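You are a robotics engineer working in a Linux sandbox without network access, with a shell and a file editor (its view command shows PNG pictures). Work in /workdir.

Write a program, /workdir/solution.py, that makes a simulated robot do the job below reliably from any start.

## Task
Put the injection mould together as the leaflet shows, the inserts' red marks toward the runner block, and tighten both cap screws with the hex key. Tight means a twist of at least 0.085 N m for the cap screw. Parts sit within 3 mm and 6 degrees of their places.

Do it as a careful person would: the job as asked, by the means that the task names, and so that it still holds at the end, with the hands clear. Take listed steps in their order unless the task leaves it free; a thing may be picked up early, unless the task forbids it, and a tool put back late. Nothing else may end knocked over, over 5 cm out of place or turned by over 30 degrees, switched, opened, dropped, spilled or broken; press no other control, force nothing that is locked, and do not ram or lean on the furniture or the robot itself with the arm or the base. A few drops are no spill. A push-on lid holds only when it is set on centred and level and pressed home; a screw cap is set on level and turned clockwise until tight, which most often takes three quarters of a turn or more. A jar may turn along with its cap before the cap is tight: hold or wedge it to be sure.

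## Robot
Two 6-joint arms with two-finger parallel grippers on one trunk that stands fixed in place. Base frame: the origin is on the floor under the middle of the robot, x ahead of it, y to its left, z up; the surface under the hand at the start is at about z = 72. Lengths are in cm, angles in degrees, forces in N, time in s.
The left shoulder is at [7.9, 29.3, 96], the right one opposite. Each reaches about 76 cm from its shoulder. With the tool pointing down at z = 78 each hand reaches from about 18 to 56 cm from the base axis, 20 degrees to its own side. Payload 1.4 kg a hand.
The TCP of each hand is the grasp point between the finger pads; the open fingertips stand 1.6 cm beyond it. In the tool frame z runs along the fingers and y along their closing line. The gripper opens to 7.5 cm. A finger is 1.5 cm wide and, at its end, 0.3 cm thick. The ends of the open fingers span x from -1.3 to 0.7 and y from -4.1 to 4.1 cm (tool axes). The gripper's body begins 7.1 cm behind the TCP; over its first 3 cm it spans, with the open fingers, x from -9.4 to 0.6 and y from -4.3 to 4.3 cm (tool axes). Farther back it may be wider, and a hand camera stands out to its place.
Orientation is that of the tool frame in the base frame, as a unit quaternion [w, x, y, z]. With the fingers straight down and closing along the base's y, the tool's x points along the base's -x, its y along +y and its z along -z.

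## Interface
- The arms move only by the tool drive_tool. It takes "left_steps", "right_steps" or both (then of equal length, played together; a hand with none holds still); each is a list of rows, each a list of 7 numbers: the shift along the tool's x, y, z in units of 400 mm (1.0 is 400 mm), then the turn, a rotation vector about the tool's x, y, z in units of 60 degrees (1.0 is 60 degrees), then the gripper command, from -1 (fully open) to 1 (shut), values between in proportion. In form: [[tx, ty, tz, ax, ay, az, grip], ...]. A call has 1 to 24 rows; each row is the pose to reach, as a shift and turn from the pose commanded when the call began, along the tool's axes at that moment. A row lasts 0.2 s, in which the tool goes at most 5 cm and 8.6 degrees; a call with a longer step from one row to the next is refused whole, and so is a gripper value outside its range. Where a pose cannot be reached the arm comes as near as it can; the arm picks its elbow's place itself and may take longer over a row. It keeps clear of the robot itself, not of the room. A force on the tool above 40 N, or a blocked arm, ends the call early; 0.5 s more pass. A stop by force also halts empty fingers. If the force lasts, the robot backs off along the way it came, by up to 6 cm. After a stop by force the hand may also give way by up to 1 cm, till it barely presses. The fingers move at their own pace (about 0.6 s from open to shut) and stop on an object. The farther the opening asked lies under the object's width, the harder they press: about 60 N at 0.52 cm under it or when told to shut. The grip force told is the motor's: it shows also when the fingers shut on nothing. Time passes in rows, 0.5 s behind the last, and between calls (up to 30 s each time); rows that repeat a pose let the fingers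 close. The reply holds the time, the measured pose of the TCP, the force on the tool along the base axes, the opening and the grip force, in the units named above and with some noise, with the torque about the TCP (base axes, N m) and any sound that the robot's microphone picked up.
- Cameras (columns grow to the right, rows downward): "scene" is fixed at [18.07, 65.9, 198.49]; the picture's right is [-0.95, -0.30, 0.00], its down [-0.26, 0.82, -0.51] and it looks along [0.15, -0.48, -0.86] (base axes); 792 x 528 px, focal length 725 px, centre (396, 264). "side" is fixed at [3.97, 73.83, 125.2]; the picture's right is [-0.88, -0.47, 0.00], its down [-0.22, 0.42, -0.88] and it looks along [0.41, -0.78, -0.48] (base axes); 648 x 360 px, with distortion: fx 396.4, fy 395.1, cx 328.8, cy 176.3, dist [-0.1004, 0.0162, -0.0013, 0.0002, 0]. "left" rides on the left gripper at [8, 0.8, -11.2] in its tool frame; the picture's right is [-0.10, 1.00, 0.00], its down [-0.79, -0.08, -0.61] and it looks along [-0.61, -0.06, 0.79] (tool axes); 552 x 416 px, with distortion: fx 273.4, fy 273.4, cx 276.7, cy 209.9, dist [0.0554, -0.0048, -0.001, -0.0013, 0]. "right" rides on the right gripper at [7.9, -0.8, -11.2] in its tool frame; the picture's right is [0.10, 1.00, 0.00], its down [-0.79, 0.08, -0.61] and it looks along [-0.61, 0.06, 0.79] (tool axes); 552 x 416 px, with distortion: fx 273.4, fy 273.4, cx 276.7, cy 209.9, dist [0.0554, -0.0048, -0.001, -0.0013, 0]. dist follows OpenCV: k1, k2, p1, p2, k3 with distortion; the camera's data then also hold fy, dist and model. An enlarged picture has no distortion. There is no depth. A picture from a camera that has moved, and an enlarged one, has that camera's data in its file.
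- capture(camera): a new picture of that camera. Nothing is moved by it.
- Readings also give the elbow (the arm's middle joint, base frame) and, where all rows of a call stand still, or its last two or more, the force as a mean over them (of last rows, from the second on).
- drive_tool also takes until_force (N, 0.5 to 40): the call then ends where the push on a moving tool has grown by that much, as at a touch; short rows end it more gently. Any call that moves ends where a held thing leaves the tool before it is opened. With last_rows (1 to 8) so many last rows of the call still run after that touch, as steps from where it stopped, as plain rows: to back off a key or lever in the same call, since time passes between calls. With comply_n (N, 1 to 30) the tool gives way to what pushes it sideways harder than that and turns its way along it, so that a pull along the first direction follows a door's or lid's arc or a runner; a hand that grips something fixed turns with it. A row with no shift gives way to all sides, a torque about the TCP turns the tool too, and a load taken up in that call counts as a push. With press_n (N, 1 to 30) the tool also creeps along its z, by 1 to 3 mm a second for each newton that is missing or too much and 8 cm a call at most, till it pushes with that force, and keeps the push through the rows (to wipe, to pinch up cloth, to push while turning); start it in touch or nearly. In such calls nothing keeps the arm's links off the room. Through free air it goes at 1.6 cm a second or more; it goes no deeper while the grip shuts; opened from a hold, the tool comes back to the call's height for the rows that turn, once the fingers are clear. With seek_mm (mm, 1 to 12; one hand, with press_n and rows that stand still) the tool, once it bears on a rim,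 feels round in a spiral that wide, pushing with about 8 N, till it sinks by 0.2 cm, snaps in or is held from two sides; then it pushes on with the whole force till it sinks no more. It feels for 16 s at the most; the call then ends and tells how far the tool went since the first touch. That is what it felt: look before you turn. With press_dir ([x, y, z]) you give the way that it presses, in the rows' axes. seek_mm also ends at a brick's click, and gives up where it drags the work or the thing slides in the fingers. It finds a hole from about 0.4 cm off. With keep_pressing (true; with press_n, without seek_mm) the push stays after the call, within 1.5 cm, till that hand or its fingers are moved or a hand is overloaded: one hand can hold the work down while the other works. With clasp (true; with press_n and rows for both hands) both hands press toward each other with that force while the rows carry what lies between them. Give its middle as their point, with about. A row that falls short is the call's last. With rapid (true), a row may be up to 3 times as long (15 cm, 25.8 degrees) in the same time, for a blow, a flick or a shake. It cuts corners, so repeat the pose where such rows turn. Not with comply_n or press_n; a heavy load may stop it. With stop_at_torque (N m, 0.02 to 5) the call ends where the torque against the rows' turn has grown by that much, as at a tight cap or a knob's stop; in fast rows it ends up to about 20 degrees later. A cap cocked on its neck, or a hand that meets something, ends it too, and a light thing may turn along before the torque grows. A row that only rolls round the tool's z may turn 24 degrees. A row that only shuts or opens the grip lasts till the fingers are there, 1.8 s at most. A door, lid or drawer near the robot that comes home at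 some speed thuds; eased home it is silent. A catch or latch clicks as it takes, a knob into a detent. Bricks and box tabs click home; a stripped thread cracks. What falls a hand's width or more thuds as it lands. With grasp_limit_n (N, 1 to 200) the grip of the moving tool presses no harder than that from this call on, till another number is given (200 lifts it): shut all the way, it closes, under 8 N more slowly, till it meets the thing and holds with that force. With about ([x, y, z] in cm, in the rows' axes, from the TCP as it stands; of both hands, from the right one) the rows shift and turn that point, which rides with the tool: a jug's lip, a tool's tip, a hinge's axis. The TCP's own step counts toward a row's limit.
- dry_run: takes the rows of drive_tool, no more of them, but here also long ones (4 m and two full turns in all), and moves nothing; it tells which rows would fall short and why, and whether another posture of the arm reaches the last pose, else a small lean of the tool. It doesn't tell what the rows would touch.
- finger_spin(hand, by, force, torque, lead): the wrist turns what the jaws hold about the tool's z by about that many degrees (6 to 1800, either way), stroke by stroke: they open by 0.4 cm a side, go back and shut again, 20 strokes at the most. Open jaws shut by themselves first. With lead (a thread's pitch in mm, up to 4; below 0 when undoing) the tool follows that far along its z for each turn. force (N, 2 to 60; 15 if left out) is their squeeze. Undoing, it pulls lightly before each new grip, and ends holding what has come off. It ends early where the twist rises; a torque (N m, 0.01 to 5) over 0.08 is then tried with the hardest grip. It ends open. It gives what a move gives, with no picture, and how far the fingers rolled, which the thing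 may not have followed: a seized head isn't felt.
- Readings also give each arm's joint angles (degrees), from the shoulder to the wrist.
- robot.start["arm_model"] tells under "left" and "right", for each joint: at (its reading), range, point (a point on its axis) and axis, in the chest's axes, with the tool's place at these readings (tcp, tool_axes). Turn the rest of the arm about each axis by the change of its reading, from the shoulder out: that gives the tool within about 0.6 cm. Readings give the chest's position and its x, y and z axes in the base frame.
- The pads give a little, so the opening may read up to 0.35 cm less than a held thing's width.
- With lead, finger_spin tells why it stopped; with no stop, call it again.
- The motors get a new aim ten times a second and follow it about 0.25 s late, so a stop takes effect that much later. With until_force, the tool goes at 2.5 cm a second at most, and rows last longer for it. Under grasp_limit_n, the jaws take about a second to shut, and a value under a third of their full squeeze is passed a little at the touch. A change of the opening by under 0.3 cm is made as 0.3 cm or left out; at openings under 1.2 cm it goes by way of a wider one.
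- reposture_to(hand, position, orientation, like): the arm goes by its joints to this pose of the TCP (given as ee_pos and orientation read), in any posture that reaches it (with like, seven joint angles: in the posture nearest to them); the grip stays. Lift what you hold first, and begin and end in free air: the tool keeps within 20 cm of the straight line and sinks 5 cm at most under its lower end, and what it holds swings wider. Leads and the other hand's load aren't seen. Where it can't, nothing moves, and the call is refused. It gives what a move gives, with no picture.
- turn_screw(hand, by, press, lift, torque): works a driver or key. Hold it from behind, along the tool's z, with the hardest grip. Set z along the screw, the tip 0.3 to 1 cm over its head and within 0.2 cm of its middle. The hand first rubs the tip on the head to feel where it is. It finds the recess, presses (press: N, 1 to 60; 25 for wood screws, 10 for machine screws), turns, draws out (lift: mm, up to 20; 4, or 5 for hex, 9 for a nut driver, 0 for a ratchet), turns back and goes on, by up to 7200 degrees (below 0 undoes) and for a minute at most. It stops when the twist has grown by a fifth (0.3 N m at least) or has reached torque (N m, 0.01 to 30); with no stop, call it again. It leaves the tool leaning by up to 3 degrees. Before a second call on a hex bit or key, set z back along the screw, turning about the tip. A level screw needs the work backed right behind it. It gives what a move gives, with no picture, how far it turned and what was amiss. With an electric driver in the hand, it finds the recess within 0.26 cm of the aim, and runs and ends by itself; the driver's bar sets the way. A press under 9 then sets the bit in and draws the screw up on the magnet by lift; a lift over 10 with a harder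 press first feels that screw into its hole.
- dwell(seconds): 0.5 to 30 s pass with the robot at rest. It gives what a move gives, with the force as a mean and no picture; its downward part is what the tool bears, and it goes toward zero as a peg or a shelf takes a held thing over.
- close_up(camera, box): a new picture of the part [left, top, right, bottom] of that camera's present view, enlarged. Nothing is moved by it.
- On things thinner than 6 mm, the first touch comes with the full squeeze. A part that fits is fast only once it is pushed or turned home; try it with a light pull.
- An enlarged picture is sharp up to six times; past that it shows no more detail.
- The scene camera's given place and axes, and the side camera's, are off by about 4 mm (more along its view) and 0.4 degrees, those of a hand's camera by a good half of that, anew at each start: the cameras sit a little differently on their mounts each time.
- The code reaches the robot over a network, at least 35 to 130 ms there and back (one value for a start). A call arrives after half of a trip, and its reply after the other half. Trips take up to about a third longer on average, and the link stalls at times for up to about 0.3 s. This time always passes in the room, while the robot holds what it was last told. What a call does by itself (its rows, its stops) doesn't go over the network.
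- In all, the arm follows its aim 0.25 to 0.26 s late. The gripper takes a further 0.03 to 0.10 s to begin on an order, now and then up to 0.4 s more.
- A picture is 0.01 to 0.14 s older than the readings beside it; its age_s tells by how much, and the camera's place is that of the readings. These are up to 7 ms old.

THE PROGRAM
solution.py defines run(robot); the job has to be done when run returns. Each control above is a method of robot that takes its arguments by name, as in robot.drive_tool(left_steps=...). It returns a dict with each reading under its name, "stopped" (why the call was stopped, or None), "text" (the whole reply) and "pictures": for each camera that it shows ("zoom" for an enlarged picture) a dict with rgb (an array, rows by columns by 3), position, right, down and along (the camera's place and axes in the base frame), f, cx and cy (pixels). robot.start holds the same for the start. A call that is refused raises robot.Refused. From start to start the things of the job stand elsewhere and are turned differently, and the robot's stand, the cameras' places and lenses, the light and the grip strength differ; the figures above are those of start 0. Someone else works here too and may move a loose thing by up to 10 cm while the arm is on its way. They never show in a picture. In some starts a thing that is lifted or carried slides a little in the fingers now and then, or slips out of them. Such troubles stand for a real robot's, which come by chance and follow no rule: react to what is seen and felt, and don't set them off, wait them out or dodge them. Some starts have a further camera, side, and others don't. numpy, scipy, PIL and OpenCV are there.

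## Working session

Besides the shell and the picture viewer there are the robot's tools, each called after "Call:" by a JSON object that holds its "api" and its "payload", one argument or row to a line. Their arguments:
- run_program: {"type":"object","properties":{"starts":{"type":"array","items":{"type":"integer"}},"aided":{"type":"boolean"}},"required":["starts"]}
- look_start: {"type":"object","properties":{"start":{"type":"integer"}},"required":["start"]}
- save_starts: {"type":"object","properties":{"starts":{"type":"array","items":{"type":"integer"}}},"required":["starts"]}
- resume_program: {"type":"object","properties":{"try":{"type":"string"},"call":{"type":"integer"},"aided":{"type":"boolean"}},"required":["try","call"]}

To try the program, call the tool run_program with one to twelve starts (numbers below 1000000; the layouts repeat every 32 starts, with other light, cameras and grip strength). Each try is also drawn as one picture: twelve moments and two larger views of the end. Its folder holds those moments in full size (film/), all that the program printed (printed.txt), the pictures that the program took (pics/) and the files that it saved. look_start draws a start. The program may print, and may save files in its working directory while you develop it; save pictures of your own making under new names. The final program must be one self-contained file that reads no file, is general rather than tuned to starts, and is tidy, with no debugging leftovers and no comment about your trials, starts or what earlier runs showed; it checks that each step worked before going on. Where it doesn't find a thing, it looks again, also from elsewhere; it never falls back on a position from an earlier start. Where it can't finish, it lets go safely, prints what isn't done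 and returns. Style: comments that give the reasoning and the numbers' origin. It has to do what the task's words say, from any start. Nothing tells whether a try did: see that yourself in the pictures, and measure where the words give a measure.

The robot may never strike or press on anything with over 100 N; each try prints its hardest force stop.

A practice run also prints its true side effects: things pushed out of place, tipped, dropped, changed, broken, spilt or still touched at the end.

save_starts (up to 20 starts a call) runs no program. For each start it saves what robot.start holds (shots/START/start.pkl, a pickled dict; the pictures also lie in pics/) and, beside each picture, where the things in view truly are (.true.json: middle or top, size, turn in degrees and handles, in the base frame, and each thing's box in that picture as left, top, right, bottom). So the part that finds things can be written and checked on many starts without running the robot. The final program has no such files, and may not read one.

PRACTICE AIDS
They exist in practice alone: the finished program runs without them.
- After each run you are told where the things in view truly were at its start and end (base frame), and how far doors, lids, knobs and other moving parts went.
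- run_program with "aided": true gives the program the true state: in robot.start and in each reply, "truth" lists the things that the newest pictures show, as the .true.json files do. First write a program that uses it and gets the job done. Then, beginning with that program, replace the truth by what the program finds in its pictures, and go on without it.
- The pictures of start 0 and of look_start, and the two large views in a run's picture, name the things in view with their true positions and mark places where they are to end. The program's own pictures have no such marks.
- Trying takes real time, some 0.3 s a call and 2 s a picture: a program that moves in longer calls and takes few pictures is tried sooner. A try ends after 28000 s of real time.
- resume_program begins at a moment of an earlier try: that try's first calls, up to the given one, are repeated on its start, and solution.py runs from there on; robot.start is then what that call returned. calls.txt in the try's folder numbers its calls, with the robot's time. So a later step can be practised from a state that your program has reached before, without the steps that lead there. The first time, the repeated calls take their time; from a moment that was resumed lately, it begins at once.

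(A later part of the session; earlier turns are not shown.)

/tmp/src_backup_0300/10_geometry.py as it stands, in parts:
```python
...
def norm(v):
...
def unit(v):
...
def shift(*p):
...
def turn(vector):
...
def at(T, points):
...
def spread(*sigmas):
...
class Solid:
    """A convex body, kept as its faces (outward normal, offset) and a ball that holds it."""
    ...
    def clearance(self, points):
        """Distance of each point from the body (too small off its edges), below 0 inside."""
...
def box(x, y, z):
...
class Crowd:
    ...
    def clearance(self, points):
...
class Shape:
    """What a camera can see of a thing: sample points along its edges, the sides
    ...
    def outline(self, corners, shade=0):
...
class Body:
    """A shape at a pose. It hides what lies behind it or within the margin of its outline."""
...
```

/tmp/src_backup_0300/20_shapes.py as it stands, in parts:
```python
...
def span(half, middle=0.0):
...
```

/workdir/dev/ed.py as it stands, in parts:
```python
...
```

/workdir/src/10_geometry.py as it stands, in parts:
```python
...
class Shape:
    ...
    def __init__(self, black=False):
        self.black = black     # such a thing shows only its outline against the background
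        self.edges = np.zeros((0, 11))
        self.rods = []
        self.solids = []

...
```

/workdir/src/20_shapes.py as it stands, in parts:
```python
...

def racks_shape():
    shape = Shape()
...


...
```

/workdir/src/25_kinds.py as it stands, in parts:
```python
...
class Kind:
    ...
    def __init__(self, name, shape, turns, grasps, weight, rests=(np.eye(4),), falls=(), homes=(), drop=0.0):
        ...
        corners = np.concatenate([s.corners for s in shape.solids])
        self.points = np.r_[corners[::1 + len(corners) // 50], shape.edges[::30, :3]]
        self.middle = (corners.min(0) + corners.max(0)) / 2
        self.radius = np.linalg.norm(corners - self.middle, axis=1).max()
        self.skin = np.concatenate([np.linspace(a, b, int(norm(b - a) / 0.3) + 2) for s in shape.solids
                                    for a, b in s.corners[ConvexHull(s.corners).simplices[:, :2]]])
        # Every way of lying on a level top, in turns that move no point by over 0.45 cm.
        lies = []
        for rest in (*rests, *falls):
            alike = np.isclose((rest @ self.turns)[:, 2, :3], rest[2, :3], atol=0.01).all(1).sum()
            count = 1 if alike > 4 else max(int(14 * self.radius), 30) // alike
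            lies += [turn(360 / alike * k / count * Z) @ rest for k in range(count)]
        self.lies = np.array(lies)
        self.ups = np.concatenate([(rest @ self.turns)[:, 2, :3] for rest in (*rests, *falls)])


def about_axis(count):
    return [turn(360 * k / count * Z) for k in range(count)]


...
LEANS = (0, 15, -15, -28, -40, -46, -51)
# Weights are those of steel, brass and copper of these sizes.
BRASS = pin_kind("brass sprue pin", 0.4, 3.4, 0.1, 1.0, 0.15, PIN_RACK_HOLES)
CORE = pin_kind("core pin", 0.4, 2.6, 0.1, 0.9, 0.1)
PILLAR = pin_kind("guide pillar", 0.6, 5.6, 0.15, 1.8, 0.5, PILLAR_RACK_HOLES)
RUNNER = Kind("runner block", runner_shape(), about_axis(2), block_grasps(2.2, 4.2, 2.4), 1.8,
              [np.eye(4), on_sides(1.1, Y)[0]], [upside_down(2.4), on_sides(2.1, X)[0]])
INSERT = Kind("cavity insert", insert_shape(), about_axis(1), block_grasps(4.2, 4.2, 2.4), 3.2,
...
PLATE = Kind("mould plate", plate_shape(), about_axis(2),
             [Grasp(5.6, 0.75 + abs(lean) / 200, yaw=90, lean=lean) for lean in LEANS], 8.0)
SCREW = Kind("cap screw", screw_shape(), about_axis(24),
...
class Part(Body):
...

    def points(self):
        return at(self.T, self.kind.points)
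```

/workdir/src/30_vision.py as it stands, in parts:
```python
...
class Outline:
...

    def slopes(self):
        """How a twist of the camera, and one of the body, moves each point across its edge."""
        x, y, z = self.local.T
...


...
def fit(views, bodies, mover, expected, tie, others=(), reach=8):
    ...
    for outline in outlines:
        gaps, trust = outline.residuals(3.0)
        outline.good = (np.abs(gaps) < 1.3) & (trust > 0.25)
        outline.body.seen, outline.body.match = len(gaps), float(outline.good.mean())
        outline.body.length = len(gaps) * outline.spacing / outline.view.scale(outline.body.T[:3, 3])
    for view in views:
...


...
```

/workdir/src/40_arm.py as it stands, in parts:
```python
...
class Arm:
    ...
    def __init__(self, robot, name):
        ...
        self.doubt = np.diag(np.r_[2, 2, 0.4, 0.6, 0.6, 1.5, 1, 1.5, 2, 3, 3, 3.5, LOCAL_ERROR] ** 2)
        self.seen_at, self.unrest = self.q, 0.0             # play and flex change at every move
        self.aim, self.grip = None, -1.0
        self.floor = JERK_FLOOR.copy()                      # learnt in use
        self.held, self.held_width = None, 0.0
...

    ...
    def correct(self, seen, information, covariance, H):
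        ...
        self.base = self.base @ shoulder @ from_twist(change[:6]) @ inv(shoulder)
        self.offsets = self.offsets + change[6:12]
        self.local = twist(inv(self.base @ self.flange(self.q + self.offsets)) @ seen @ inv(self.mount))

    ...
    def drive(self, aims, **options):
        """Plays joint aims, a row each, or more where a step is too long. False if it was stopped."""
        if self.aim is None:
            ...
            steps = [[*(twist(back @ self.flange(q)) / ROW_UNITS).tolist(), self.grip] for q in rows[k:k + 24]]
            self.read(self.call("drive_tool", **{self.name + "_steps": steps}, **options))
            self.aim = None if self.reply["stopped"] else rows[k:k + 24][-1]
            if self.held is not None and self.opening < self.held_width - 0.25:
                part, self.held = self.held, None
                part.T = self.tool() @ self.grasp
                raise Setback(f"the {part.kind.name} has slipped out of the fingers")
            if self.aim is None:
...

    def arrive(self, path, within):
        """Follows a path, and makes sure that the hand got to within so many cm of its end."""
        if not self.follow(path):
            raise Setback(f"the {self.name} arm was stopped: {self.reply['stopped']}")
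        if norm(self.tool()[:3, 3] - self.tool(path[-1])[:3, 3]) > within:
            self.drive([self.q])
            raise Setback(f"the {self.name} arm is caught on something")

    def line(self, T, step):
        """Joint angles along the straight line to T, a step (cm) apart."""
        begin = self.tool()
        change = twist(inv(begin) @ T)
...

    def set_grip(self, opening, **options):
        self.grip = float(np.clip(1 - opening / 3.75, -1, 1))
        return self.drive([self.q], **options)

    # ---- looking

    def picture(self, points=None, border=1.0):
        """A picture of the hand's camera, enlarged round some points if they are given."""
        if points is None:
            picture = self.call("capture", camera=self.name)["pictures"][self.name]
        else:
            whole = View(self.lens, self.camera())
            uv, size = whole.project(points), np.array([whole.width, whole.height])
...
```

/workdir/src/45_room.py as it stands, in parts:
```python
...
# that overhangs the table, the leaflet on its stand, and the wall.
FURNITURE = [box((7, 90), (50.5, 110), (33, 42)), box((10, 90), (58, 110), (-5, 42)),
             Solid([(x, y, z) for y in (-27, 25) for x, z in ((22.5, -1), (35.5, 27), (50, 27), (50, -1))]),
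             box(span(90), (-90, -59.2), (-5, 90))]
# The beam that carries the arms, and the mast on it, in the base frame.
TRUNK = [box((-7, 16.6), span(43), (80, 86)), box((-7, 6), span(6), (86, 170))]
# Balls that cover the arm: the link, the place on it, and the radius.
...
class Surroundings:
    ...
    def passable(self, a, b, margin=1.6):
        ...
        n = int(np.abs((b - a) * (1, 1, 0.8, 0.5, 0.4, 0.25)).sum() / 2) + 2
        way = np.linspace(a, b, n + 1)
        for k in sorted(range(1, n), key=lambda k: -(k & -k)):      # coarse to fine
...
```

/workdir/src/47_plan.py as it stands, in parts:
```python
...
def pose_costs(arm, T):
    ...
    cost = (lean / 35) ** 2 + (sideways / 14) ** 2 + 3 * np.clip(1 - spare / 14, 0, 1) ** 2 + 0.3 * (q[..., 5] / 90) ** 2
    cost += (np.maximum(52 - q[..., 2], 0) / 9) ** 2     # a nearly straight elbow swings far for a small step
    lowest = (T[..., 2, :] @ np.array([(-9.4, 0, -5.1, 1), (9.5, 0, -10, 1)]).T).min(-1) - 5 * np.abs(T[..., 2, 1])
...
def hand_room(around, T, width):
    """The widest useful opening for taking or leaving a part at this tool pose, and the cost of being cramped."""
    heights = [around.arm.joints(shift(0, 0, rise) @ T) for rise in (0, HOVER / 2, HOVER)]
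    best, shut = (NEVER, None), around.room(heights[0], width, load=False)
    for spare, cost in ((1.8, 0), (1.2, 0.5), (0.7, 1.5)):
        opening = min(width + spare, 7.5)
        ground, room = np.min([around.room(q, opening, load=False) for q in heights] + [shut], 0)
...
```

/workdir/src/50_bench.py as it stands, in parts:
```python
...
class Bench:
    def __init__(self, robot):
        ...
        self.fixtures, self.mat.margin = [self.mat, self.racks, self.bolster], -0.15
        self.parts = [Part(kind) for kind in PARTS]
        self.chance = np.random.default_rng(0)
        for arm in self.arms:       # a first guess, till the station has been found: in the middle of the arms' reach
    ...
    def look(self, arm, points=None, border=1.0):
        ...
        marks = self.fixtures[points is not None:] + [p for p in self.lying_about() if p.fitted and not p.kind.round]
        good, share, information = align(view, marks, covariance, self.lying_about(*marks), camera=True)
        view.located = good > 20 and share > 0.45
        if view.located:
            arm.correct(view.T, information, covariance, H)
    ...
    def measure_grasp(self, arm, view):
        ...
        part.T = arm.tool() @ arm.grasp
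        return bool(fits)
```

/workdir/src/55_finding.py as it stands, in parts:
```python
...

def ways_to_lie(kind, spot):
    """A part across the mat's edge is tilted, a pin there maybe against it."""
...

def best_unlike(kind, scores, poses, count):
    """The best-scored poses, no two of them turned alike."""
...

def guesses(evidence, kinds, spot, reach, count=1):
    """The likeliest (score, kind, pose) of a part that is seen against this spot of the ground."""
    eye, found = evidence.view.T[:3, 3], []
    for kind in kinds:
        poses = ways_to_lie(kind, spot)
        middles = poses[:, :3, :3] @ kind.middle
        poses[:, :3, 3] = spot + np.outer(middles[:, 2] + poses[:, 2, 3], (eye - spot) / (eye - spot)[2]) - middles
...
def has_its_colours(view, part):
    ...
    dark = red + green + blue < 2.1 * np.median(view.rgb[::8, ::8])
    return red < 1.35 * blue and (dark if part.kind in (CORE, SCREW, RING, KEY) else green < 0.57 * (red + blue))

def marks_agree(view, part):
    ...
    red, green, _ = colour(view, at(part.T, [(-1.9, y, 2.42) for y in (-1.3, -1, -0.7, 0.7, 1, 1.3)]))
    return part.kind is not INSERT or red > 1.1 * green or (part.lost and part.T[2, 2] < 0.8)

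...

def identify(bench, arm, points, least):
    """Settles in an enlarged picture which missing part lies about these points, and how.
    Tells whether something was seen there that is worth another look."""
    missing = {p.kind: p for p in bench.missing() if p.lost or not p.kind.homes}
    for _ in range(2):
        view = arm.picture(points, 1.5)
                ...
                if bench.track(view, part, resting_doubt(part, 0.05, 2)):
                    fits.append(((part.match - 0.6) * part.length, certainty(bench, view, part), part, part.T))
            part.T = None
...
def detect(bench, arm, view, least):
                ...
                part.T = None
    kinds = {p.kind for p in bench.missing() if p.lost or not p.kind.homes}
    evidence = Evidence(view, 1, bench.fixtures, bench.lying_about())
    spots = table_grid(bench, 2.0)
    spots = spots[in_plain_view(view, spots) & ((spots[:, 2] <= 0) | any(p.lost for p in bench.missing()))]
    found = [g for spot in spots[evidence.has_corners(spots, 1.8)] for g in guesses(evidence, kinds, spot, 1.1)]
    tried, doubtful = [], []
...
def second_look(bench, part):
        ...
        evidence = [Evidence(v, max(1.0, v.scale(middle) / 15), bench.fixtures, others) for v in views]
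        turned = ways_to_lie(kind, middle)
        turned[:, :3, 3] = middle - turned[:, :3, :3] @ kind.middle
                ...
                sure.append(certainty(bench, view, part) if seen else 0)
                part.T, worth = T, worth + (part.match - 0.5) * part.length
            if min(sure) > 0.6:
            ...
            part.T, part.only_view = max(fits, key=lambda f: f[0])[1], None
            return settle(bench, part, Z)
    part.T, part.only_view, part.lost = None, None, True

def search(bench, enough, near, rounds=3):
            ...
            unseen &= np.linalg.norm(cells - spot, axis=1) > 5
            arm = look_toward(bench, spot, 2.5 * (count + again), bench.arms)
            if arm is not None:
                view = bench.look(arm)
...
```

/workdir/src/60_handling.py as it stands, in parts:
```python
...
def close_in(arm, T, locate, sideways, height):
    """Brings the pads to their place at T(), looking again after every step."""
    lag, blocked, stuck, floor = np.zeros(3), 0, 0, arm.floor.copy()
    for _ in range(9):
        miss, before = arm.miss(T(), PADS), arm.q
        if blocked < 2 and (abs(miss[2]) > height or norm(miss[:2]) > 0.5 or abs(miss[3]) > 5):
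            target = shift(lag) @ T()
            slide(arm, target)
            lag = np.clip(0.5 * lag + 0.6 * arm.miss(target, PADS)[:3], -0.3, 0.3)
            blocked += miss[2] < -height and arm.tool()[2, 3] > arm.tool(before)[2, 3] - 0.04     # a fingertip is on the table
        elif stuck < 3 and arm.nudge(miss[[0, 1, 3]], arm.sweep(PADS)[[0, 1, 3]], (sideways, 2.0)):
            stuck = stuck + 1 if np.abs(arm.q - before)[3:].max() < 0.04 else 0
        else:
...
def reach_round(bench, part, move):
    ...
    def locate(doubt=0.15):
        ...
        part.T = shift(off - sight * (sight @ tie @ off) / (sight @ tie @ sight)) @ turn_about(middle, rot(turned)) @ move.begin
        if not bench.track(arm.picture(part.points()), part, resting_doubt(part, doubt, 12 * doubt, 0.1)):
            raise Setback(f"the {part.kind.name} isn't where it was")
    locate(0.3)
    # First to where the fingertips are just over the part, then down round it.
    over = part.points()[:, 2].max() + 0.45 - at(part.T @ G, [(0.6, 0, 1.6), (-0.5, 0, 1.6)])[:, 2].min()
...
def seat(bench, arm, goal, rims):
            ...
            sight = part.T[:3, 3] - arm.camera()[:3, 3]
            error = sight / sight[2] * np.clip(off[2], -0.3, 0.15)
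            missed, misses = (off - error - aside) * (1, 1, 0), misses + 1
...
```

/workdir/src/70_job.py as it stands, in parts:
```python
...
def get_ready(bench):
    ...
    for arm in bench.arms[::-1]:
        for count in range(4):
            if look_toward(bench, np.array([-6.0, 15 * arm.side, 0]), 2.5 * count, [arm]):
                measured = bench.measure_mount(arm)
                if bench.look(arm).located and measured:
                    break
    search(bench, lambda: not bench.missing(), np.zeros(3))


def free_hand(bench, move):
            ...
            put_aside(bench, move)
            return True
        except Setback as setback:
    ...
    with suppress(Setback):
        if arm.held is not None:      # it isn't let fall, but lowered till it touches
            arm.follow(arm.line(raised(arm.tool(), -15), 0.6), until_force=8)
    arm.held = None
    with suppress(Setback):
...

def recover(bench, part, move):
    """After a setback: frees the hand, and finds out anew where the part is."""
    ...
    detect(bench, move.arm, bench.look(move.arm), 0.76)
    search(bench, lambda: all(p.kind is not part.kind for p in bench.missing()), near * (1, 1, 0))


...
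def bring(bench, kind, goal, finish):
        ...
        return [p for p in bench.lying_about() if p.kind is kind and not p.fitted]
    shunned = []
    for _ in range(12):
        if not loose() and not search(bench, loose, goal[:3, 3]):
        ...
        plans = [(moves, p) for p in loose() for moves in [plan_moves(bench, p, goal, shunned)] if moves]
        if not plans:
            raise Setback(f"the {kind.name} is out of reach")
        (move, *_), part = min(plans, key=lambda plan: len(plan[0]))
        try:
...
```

View /tmp/a.png

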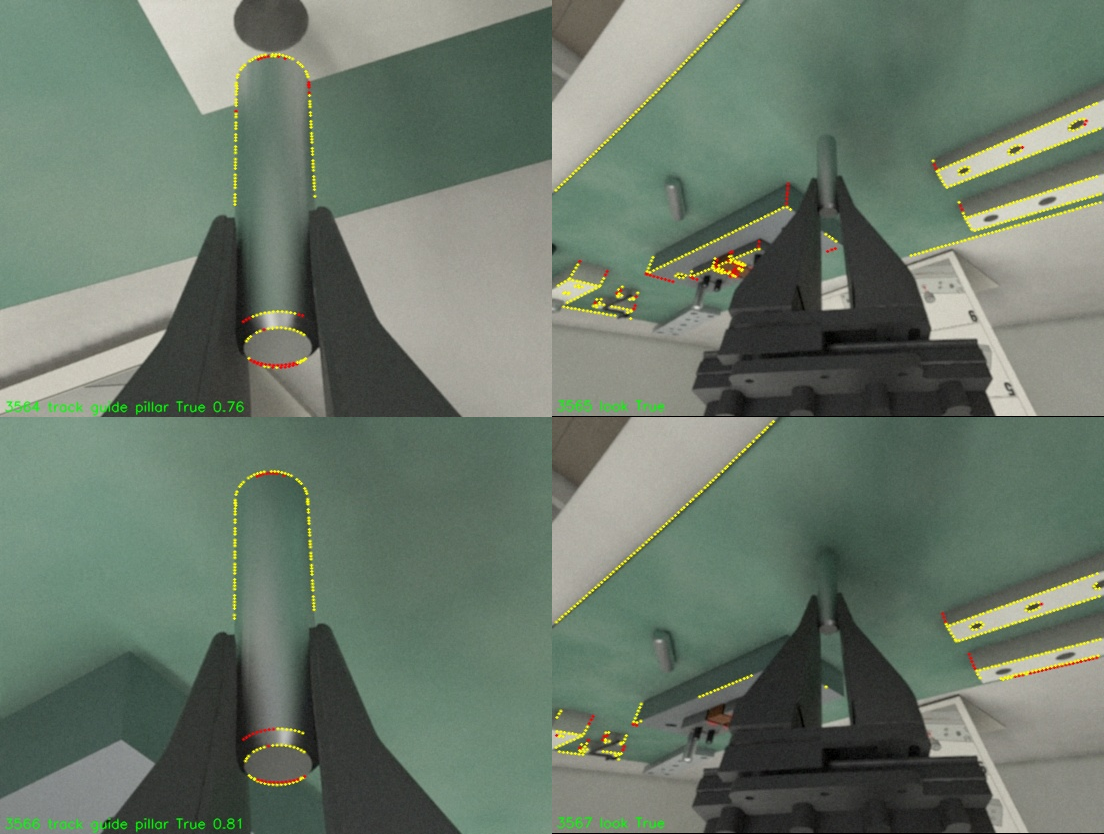

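```bash
cd /workdir && cp -r src /tmp/src_backup_0440 && ./p - <<'E'
import sys;sys.path.insert(0,'dev')
from ed import *
# ---- shapes / kinds
sub('src/10_geometry.py','''        self.black = black     # such a thing shows only its outline against the background
''','''        self.black = black     # such a thing shows only its outline against the background
        self.polished = False  # such a one mirrors what it stands on
''')
sub('src/25_kinds.py','for lean in LEANS], 8.0)','for lean in LEANS], 4.3)')
sub('src/25_kinds.py','# Weights are those of steel, brass and copper of these sizes.','# Weights (N) are those of steel, brass and copper of these sizes; the plate\'s is from the sag that it causes.')
sub('src/25_kinds.py','''0.5, PILLAR_RACK_HOLES)
''','''0.5, PILLAR_RACK_HOLES)
PILLAR.shape.polished = True
''')
between('src/25_kinds.py','        self.points = np.r_[corners','\n\ndef about_axis','''        self.middle = (corners.min(0) + corners.max(0)) / 2
        self.radius = np.linalg.norm(corners - self.middle, axis=1).max()
        self.skin = np.concatenate([np.linspace(a, b, int(norm(b - a) / 0.3) + 2) for s in shape.solids
                                    for a, b in s.corners[ConvexHull(s.corners).simplices[:, :2]]])
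        self.points = np.r_[corners[::1 + len(corners) // 50], shape.edges[::30, :3], self.skin[::1 + len(self.skin) // 23]]
        self.lies, self.fallen = self.turned(rests), self.turned(falls)
        self.ups = np.concatenate([(rest @ self.turns)[:, 2, :3] for rest in (*rests, *falls)])

    def turned(self, rests):
        """Every way of lying so on a level top, in turns that move no point by over 0.45 cm."""
        lies = []
        for rest in rests:
            alike = np.isclose((rest @ self.turns)[:, 2, :3], rest[2, :3], atol=0.01).all(1).sum()
            count = 1 if alike > 4 else max(int(14 * self.radius), 30) // alike
            lies += [turn(360 / alike * k / count * Z) @ rest for k in range(count)]
        return np.reshape(lies, (-1, 4, 4))
''')
sub('src/25_kinds.py','''    def points(self):
        return at(self.T, self.kind.points)''','''    def points(self):
        return at(self.T, self.kind.points)

    def has_fallen(self):
        return bool(((self.kind.fallen @ self.kind.turns[:, None])[..., 2, :3] @ self.T[2, :3] > 0.8).any())''')
# ---- vision
sub('src/30_vision.py','''    def slopes(self):
        """How a twist''','''    def judge(self):
        """Marks the points that lie on an edge. A polished thing that stands shows none against
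        the green mat, except at its top; those points are left out."""
        gaps, trust = self.residuals(3.0)
        good = (np.abs(gaps) < 1.3) & (trust > 0.25)
        red, green, blue = self.view.sample((self.uv + 3 * self.normal)[None])[0].T
        heights = at(self.body.T, self.edges[:, :3])[:, 2]
        keep = good | (heights > heights.max() - 1.3) | (green < 0.54 * (red + blue)) | (not self.body.shape.polished)
        self.edges, self.good = self.edges[keep], good[keep]
        self.locate()

    def slopes(self):
        """How a twist''')
sub('src/30_vision.py','''        gaps, trust = outline.residuals(3.0)
        outline.good = (np.abs(gaps) < 1.3) & (trust > 0.25)
        outline.body.seen, outline.body.match = len(gaps), float(outline.good.mean())
        outline.body.length = len(gaps) * outline.spacing / outline.view.scale(outline.body.T[:3, 3])''','''        outline.judge()
        outline.body.seen, outline.body.match = len(outline.good), float(outline.good.mean())
        outline.body.length = len(outline.good) * outline.spacing / outline.view.scale(outline.body.T[:3, 3])''')
# ---- arm
sub('src/40_arm.py','''        self.seen_at, self.unrest = self.q, 0.0             # play and flex change at every move
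''','''        self.seen_at, self.unrest = self.q, 0.0             # play and flex change at every move
        self.located = False
''')
sub('src/40_arm.py','''        self.offsets = self.offsets + change[6:12]
''','''        self.offsets, self.located = self.offsets + change[6:12], True
''')
sub('src/40_arm.py','''            self.read(self.call("drive_tool", **{self.name + "_steps": steps}, **options))
            self.aim = None if self.reply["stopped"] else rows[k:k + 24][-1]
''','''            self.aim = None
            self.read(self.call("drive_tool", **{self.name + "_steps": steps}, **options))
            if not self.reply["stopped"] and "out of reach" not in self.reply["text"]:
                self.aim = rows[k:k + 24][-1]
''')
sub('src/40_arm.py','False if it was stopped."""','False if it was stopped or fell short."""')
between('src/40_arm.py','    def arrive(self','    def line(self','''    def arrive(self, path, within):
        """Follows a path, and makes sure that the hand is no more than so many cm short of its end."""
        begin, end = self.tool()[:3, 3], self.tool(path[-1])[:3, 3]
        if not self.follow(path) and self.reply["stopped"]:
            raise Setback(f"the {self.name} arm was stopped: {self.reply['stopped']}")
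        short = end - self.tool()[:3, 3]
        if short @ unit(end - begin) > within or norm(short) > 2.8:
            self.relax()
            raise Setback(f"the {self.name} arm is caught on something")

''')
between('src/40_arm.py','    def set_grip(','    # ---- looking','''    def set_grip(self, opening, **options):
        """The gripper may begin half a second late, so this waits till the fingers are there or stand still."""
        self.grip = float(np.clip(1 - opening / 3.75, -1, 1))
        self.drive([self.q], **options)
        for _ in range(3):
            before = self.opening
            if abs(before - opening) > 0.2:
                self.drive([self.q])
            if abs(self.opening - before) < 0.05:
                break

''')
# ---- room
sub('src/45_room.py','''# The beam that carries the arms, and the mast on it, in the base frame.
TRUNK = [box((-7, 16.6), span(43), (80, 86)), box((-7, 6), span(6), (86, 170))]''','''# The beam that carries the arms, the mast on it and the shoulders, in the base frame.
TRUNK = ([box((-7, 16.6), span(43), (80, 86)), box((-7, 6), span(6), (86, 170))]
         + [box((0, 12.5), span(5.5, 30 * side), (86, 101)) for side in (1, -1)])''')
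between('src/45_room.py','        way = np.linspace(a, b, n + 1)','        return True','''        way, begin = np.linspace(a, b, n + 1), min(*self.room(a, self.arm.opening), 0)
        for k in sorted(range(1, n), key=lambda k: -(k & -k)):      # coarse to fine
            if min(self.room(way[k], self.arm.opening)) < min(margin, begin + 0.3 * k, 0.3 * (n - k)):
                return False
''')
# ---- plan
sub('src/47_plan.py','0) / 9) ** 2     # a nearly','0) / 7) ** 2     # a nearly')
sub('src/47_plan.py','''and the cost of being cramped."""''','''and the cost of
    being cramped or of having something in the camera's way."""''')
sub('src/47_plan.py','''    for spare, cost in ((1.8, 0), (1.2, 0.5), (0.7, 1.5)):
''','''    sight = np.linspace([around.arm.tool(q) @ around.arm.mount[:, 3] for q in heights], T @ np.r_[PADS, 1], 24)
    blind = 8 * (around.things.clearance(sight[:-2, :, :3].reshape(-1, 3)).min() < 0.25)
    for spare, cost in ((1.8, blind), (1.2, blind + 0.5), (0.7, blind + 1.5)):
''')
# ---- bench
between('src/50_bench.py','        good, share, information = align(view, marks','        if view.located:','''        # The fit searches across the picture; at first the camera may also be rolled farther than it reaches.
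        for roll in (0,) if arm.located else (0, -3, 3, -6, 6, -9, 9):
            view.T = arm.camera() @ turn(roll * Z)
            good, share, information = align(view, marks, covariance, self.lying_about(*marks), camera=True)
            view.located = good > 20 and share > 0.45 if arm.located else good > 100 and share > 0.65
            if view.located:
                break
''')
# ---- finding
between('src/55_finding.py','def ways_to_lie(','def best_unlike','''def ways_to_lie(part, spot):
    """A part across the mat's edge is tilted, a pin there maybe against it. Only one that was lost can have fallen."""
    kind = part.kind
    lies, outward = np.r_[kind.lies, kind.fallen[:None if part.lost else 0]], way_off_mat(spot, min(kind.radius, 6) + 1)
    if outward is None:
        return lies
    tilts = (0, 4, 8, 13) if kind is PLATE else (-16, 0, 9, 18, 30) if kind.radius < 2 else (0, 9, 18)
    return np.concatenate([turn(tilt * np.cross(Z, outward)) @ lies for tilt in tilts])


''')
sub('src/55_finding.py','def guesses(evidence, kinds, spot','def guesses(evidence, parts, spot')
sub('src/55_finding.py','''    for kind in kinds:
        poses = ways_to_lie(kind, spot)
''','''    for kind, part in parts.items():
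        poses = ways_to_lie(part, spot)
''')
sub('src/55_finding.py','turned = ways_to_lie(kind, middle)','turned = ways_to_lie(part, middle)')
sub('src/55_finding.py','''    missing = {p.kind: p for p in bench.missing() if p.lost or not p.kind.homes}
''','''    missing = sought(bench)
''')
sub('src/55_finding.py','''    kinds = {p.kind for p in bench.missing() if p.lost or not p.kind.homes}
    evidence = Evidence(view, 1, bench.fixtures, bench.lying_about())''','''    missing = sought(bench)
    evidence = Evidence(view, 1, bench.fixtures, bench.lying_about() + [bench.leaflet])''')
sub('src/55_finding.py','guesses(evidence, kinds, spot, 1.1)','guesses(evidence, missing, spot, 1.1)')
sub('src/55_finding.py','''def identify(''','''def sought(bench):
    """For each kind, a missing part that may lie loose."""
    return {p.kind: p for p in sorted(bench.missing(), key=lambda p: p.lost) if p.lost or not p.kind.homes}


def identify(''')
sub('src/55_finding.py','''    return part.kind is not INSERT or red > 1.1 * green or (part.lost and part.T[2, 2] < 0.8)''','''    return part.kind is not INSERT or (red > 1.1 * green if part.T[2, 2] > 0.8 else part.lost)''')
sub('src/55_finding.py','fits.append(((part.match - 0.6) * part.length,','fits.append(((part.match - 0.6 - 0.06 * part.has_fallen()) * part.length,')
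sub('src/55_finding.py','worth + (part.match - 0.5) * part.length','worth + (part.match - 0.5 - 0.06 * part.has_fallen()) * part.length')
sub('src/55_finding.py','''green < 0.57 * (red + blue))''','''green < 0.57 * (red + blue) or part.shape.polished)''')
sub('src/55_finding.py','''            return settle(bench, part, Z)
''','''            seen = part.T
            settle(bench, part, Z)
            if part.T[2, 3] > seen[2, 3] + 0.2:      # it doesn't rest on the mat's edge but leans against it
                part.T = seen
            return
''')
sub('src/55_finding.py','''            arm = look_toward(bench, spot, 2.5 * (count + again), bench.arms)
''','''            arm = look_toward(bench, spot, 2.5 * (count + again), bench.arms)
''')
sub('src/50_bench.py','''        self.parts = [Part(kind) for kind in PARTS]
''','''        self.leaflet = Body(leaflet_shape(), np.eye(4))
        self.parts = [Part(kind) for kind in PARTS]
''')
sub('src/20_shapes.py','''def racks_shape():''','''def leaflet_shape():
    """The leaflet on its stand, in strips. Its pictures of the parts are not to be taken for parts."""
    shape = Shape()
    for y in range(-27, 25, 13):
        shape.solids.append(Solid([(x, y + dy, z) for dy in (0, 13) for x, z in ((22.5, -1), (35.5, 27), (50, 27), (50, -1))]))
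    return shape


def racks_shape():''')
sub('src/45_room.py','''FURNITURE = [box((7, 90), (50.5, 110), (33, 42)), box((10, 90), (58, 110), (-5, 42)),
             Solid([(x, y, z) for y in (-27, 25) for x, z in ((22.5, -1), (35.5, 27), (50, 27), (50, -1))]),
             box(span(90), (-90, -59.2), (-5, 90))]''','''FURNITURE = [box((7, 90), (50.5, 110), (33, 42)), box((10, 90), (58, 110), (-5, 42)),
             Solid([(x, y, z) for y in (-27, 25) for x, z in ((22.5, -1), (35.5, 27), (50, 27), (50, -1))]),
             box(span(90), (-90, -59.2), (-5, 90))]''')
# ---- handling
between('src/60_handling.py','    lag, blocked, stuck, floor = np.zeros(3), 0, 0','        elif stuck < 3','''    lag, blocked, stuck, floor = np.zeros(3), 0, 0, arm.floor.copy()
    for count in range(14):
        # Joints that break loose in jumps could go to and fro for ever, so it gets less particular.
        miss, before, ease = arm.miss(T(), PADS), arm.q, 1 + max(count - 2, 0) / 4
        if blocked < 2 and (abs(miss[2]) > min(height * ease, 0.5) or norm(miss[:2]) > 0.5 or abs(miss[3]) > 5):
            target = shift(lag) @ T()
            slide(arm, target)
            lag = np.clip(0.5 * lag + 0.6 * arm.miss(target, PADS)[:3], -0.3, 0.3) / ease
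            blocked += miss[2] < -height and arm.tool()[2, 3] > arm.tool(before)[2, 3] - 0.04     # a fingertip is on the table
''')
sub('src/60_handling.py','(sideways, 2.0)):','(min(sideways * ease, 0.3), 2.0)):')
between('src/60_handling.py','        if not bench.track(arm.picture(part.points()), part, resting_doubt(part, doubt','    # First to where','''        view = arm.picture(part.points(), 3.3 * doubt + 0.5)
        if not any(bench.track(view, part, resting_doubt(part, d, 12 * d, 0.1)) for d in (doubt, 2 * doubt)):
            if view.hidden(part.points(), bench.fixtures[1:] + bench.lying_about(part)).mean() < 0.7:
                raise Setback(f"the {part.kind.name} isn't where it was")
            bench.look(arm)      # behind another thing, it is reached by the station's marks
    locate(0.3)
''')
sub('src/60_handling.py','np.clip(off[2], -0.3, 0.15)','np.clip(off[2], -0.3, min(0.15 * (misses + 1), 0.5))')
# ---- job
sub('src/70_job.py','''                if bench.look(arm).located and measured:
                    break
''','''                if bench.look(arm).located and measured:
                    break
        if not arm.located:
            raise Setback(f"the {arm.name} hand's camera doesn't make out the station")
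''')
sub('src/70_job.py','for count in range(4):\n            if look_toward','for count in range(6):\n            if look_toward')
sub('src/70_job.py','''        if arm.held is not None:      # it isn't let fall, but lowered till it touches
            arm.follow(arm.line(raised(arm.tool(), -15), 0.6), until_force=8)
''','''        if arm.held is not None:      # it isn't let fall, but lowered onto what is under it
            skin = at(arm.tool() @ arm.grasp, arm.held.kind.skin)
            arm.follow(arm.line(raised(arm.tool(), (support(bench, skin) - skin[:, 2]).max()), 0.6))
            arm.held.T = arm.tool() @ arm.grasp
''')
sub('src/70_job.py','''    shunned = []
    for _ in range(12):''','''    shunned, doubted = [], False
    for _ in range(12):''')
sub('src/70_job.py','''        if not plans:
            raise Setback(f"the {kind.name} is out of reach")
''','''        if not plans and doubted:
            raise Setback(f"the {kind.name} is out of reach")
        if not plans:       # it may have been seen wrongly
            part, doubted = loose()[0], True
            near, part.T, part.lost = part.middle(), None, True
            find_again(bench, kind, near)
            continue
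''')
sub('src/70_job.py','''    search(bench, lambda: all(p.kind is not part.kind for p in bench.missing()), near * (1, 1, 0))
''','''    find_again(bench, part.kind, near)
''')
sub('src/70_job.py','''def recover(''','''def find_again(bench, kind, near):
    search(bench, lambda: all(p.kind is not kind for p in bench.missing()), near * (1, 1, 0))


def recover(''')
E
cat > solution.py <<'E'
import sys
sys.path.insert(0,'/workdir/dev')
import rec
rec.trace('take','lay_down','seat','line_up','try_rim','press_down','recover','search','second_look','put_aside','seen_in_mould','twirl','work_key')
def run(robot): rec.dev_run(robot,most=2900)
E
cat runs/039_start1/solution.py; ./p dev/t_plan.py 3 15 21 2>&1 | tail -12 | cut -c1-200
```

```text
import sys; sys.path.insert(0,'/workdir/dev')
import rec
rec.trace('take','lay_down','line_up','try_rim','press_down','recover','search','draw_key_out','seat','second_look','put_aside','seen_in_mould')
def run(robot): rec.dev_run(robot)
3 brass:r15 runner:r0 cavity:l0>r0 cavity:r0 core:l18>l50>r0 core:r12 core:l30 core:l0 guide:l0>r0 guide:l0 guide:l0>r0 guide:l0 mould:r0 cap:r20>r45 sprue:r0 locating:r0  4.6
15 brass:r15 runner:l30>l45>r0 cavity:r0 cavity:r15>r0 core:r0 core:l45>r0 core:l45>r15 core:l30 guide:l0>r0 guide:l30 guide:l15>r0 guide:l12 mould:r0 cap:r23>r37 sprue:r0 locating:r0  5.5
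21 brass:l0>r0 runner:l0>r0 cavity:l0>r0 cavity:l30>r0 core:l30>r0 core:r0 core:l0>r15 core:l30 guide:l15>r0 guide:l12 guide:l12>r0 guide:l12 mould:r0 sprue:r0 locating:r51>r0  3.6
```

```bash
cd /workdir && ./p - <<'E'
import sys;sys.path.insert(0,'dev')
from ed import *
between('src/20_shapes.py','def leaflet_shape','def racks_shape','''def leaflet_shape():
    """The foot of the leaflet, in strips. Its pictures of the parts are not to be taken for parts."""
    shape = Shape()
    shape.solids = [Solid([(x, y + across, z) for across in (0, 13) for x, z in ((22.5, -1), (27, 9), (30, -1))])
                    for y in range(-27, 25, 13)]
    return shape


''')
E
./p - <<'E'
import sys;sys.path.insert(0,'dev')
from lib import *
from util import loadpic
kinds={k.name:k for k in list(globals().values()) if isinstance(k,Kind)}
def view_of(run,v):
    f=[f for f in glob.glob(f'runs/{run}/pics/{v["call"]:03d}_*.png')][0]
    w=View(loadpic(f),v['T']);w.hiders=[Body(hand_shape(round(v['opening'],1)),v['hiders'][0],margin=.12)];return w
fix=[Body(s(),np.eye(4)) for s in (mat_shape,racks_shape,bolster_shape)];fix[0].margin=-.15
for run,ns in (('039_start21',(1398,1404,2953)),('039_start26',(1377,2232,3569,5116,5887)),('039_start15',(1656,1663,1695))):
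    V={v['n']:v for v in pickle.load(open(f'runs/{run}/views.pkl','rb'))}
    for n in ns:
        v=V[n];w=view_of(run,v);p=Part(PILLAR,v['P']);r=align(w,[p],spread(.06,.06,.05,1,1,1),fix)
        print(run,n,round(v['match'],2),'->',round(p.match,2),p.seen,has_its_colours(w,p),p.has_fallen())
p=Part(INSERT,upside_down(2.4));print(p.has_fallen(),Part(INSERT,turn(77*Z)).has_fallen(),Part(RUNNER,on_sides(1.1,Y)[1]).has_fallen(),Part(RUNNER,on_sides(2.1,X)[1]).has_fallen())
# first looks of the left arm in start 7
V={v['n']:v for v in pickle.load(open('runs/039_start7/views.pkl','rb'))}
a=Arm(type('R',(),{'start':start(7)}),'left')
for n in (2,3,4,5,6):
    out=[]
    for roll in (0,-3,3,-6,6):
        w=view_of('039_start7',V[n]);w.T=w.T@turn(roll*Z);g,s,_=align(w,fix,a.camera_doubt()[0],[],camera=True);out.append((int(g),round(s,2)))
    print(n,out)
e=Evidence(w,1,fix,[Body(leaflet_shape(),np.eye(4))]);print({k:len(x.points) for k,x in kinds.items()})
E
```

```text
Traceback (most recent call last):
  File "<stdin>", line 12, in <module>
  File "<stdin>", line 6, in view_of
IndexError: list index out of range
```

```bash
cd /workdir && ./p - <<'E'
import sys;sys.path.insert(0,'dev')
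from lib import *
V={v['n']:v for v in pickle.load(open(f'runs/039_start21/views.pkl','rb'))}
print(V[1]['call'],V[2]['call'],V[1398]['call'])
E
grep -n "capture\|close_up" runs/039_start21/calls.txt | head -5; ls runs/039_start21/pics | grep png | sort -n | head -10 | tr '\n' ' '
```

```text
9 14 817
3:3 2.9 s capture
8:8 11.0 s close_up
9:9 11.1 s capture
13:13 20.8 s close_up
14:14 20.9 s capture
000_left.png 000_right.png 000_scene.png 000_side.png 003_right.png 009_zoom.png 010_right.png 016_zoom.png 017_left.png 020_zoom.png 
```

```bash
cd /workdir && cat > dev/replay.py <<'E'
from lib import *
from util import loadpic
import functools
@functools.lru_cache(None)
def _files(run):
    calls=[int(l.split()[0]) for l in open(f'/workdir/runs/{run}/calls.txt') if 'capture' in l or 'close_up' in l]
    fs=sorted([f for f in glob.glob(f'/workdir/runs/{run}/pics/*.png') if '/000_' not in f],key=lambda f:int(f.split('/')[-1].split('_')[0]))
    return dict(zip(calls,fs))
def views(run): return {v['n']:v for v in pickle.load(open(f'/workdir/runs/{run}/views.pkl','rb'))}
def view_of(run,v):
    w=View(loadpic(_files(run)[v['call']]),v['T']);w.hiders=[Body(hand_shape(round(v['opening'],1)),v['hiders'][0],margin=.12)];return w
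fix=[Body(s(),np.eye(4)) for s in (mat_shape,racks_shape,bolster_shape)];fix[0].margin=-.15
KINDS={k.name:k for k in PARTS}
E
./p - <<'E'
import sys;sys.path.insert(0,'dev')
from replay import *
for run,ns in (('039_start21',(1398,1404,2953)),('039_start26',(1377,2232,3569,5116,5887)),('039_start15',(1656,1663,1695))):
    V=views(run)
    for n in ns:
        v=V[n];w=view_of(run,v);p=Part(PILLAR,v['P']);r=align(w,[p],spread(.06,.06,.05,1,1,1),fix)
        print(run,n,round(v['match'],2),'->',round(p.match,2),p.seen,has_its_colours(w,p),p.has_fallen())
p=Part(INSERT,upside_down(2.4));print(p.has_fallen(),Part(INSERT,turn(77*Z)).has_fallen(),Part(RUNNER,on_sides(1.1,Y)[1]).has_fallen(),Part(RUNNER,on_sides(2.1,X)[1]).has_fallen())
V=views('039_start7')
a=Arm(type('R',(),{'start':start(7)}),'left')
for n in (2,3,4,5,6):
    out=[]
    for roll in (0,-3,3,-6,6):
        w=view_of('039_start7',V[n]);w.T=w.T@turn(roll*Z);g,s,_=align(w,fix,a.camera_doubt()[0],[],camera=True);out.append((int(g),round(s,2)))
    print(n,out)
e=Evidence(w,1,fix,[Body(leaflet_shape(),np.eye(4))]);print({k:len(x.points) for k,x in KINDS.items()})
E
```

```text
039_start21 1398 0.32 -> 0.57 82 True False
039_start21 1404 0.59 -> 0.79 183 True False
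039_start21 2953 0.39 -> 0.78 69 True False
039_start26 1377 0.6 -> 0.87 165 True False
039_start26 2232 0.59 -> 0.85 168 True False
039_start26 3569 0.58 -> 0.82 175 True False
039_start26 5116 0.0 -> 0.0 187 True False
039_start26 5887 0.23 -> 0.12 237 True False
039_start15 1656 0.59 -> 0.86 166 True False
039_start15 1663 0.55 -> 0.57 207 True False
039_start15 1695 0.59 -> 0.52 153 True False
True False False True
2 [(133, 0.22), (110, 0.21), (232, 0.39), (108, 0.2), (514, 0.88)]
3 [(89, 0.19), (74, 0.16), (330, 0.86), (61, 0.15), (342, 0.91)]
4 [(122, 0.21), (114, 0.21), (238, 0.41), (119, 0.23), (517, 0.92)]
5 [(128, 0.22), (110, 0.21), (238, 0.41), (114, 0.22), (513, 0.91)]
6 [(195, 0.34), (102, 0.17), (429, 0.77), (91, 0.17), (507, 0.92)]
{'brass sprue pin': 53, 'runner block': 51, 'cavity insert': 66, 'core pin': 53, 'guide pillar': 55, 'mould plate': 105, 'cap screw': 76, 'sprue bush': 88, 'locating ring': 87, 'hex key': 53}
```

```bash
cd /workdir && ./p - <<'E'
import sys;sys.path.insert(0,'dev')
from ed import *
sub('src/50_bench.py','''        return bool(fits)''','''        return bool(fits) or part.shape.polished''')
E
cat > dev/build.py <<'E'
import glob
parts=[open(f).read().strip('\n') for f in sorted(glob.glob('/workdir/src/*.py'))]
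open('/workdir/solution.py','w').write('\n\n\n'.join(parts)+'\n')
E
cat > dev/rep.sh <<'E'
#!/bin/bash
# summary of a batch: rep.sh 040
for d in /workdir/runs/$1_start*; do echo "## ${d##*start} $(grep -E '^END' $d/log.txt | cut -c1-22) calls $(wc -l < $d/calls.txt) survey $(grep -m1 'STEP 1 ' $d/log.txt | awk '{print $(NF-4)}')"; grep -E "^(=== STEP|PRINT|    STOP|    TEXT.*(heard|leant|reach))" $d/log.txt | awk '/^===/{s=$3;next} {sub(/^PRINT /,""); sub(/^ +/,""); print "   ["s"] " substr($0,1,90)}' | uniq -c | sed 's/^ *1 /  /;s/^ *\([0-9]\+\) /  \1x/' | head -${2:-12}; done
E
chmod +x dev/rep.sh
```

```text
(no output)
```

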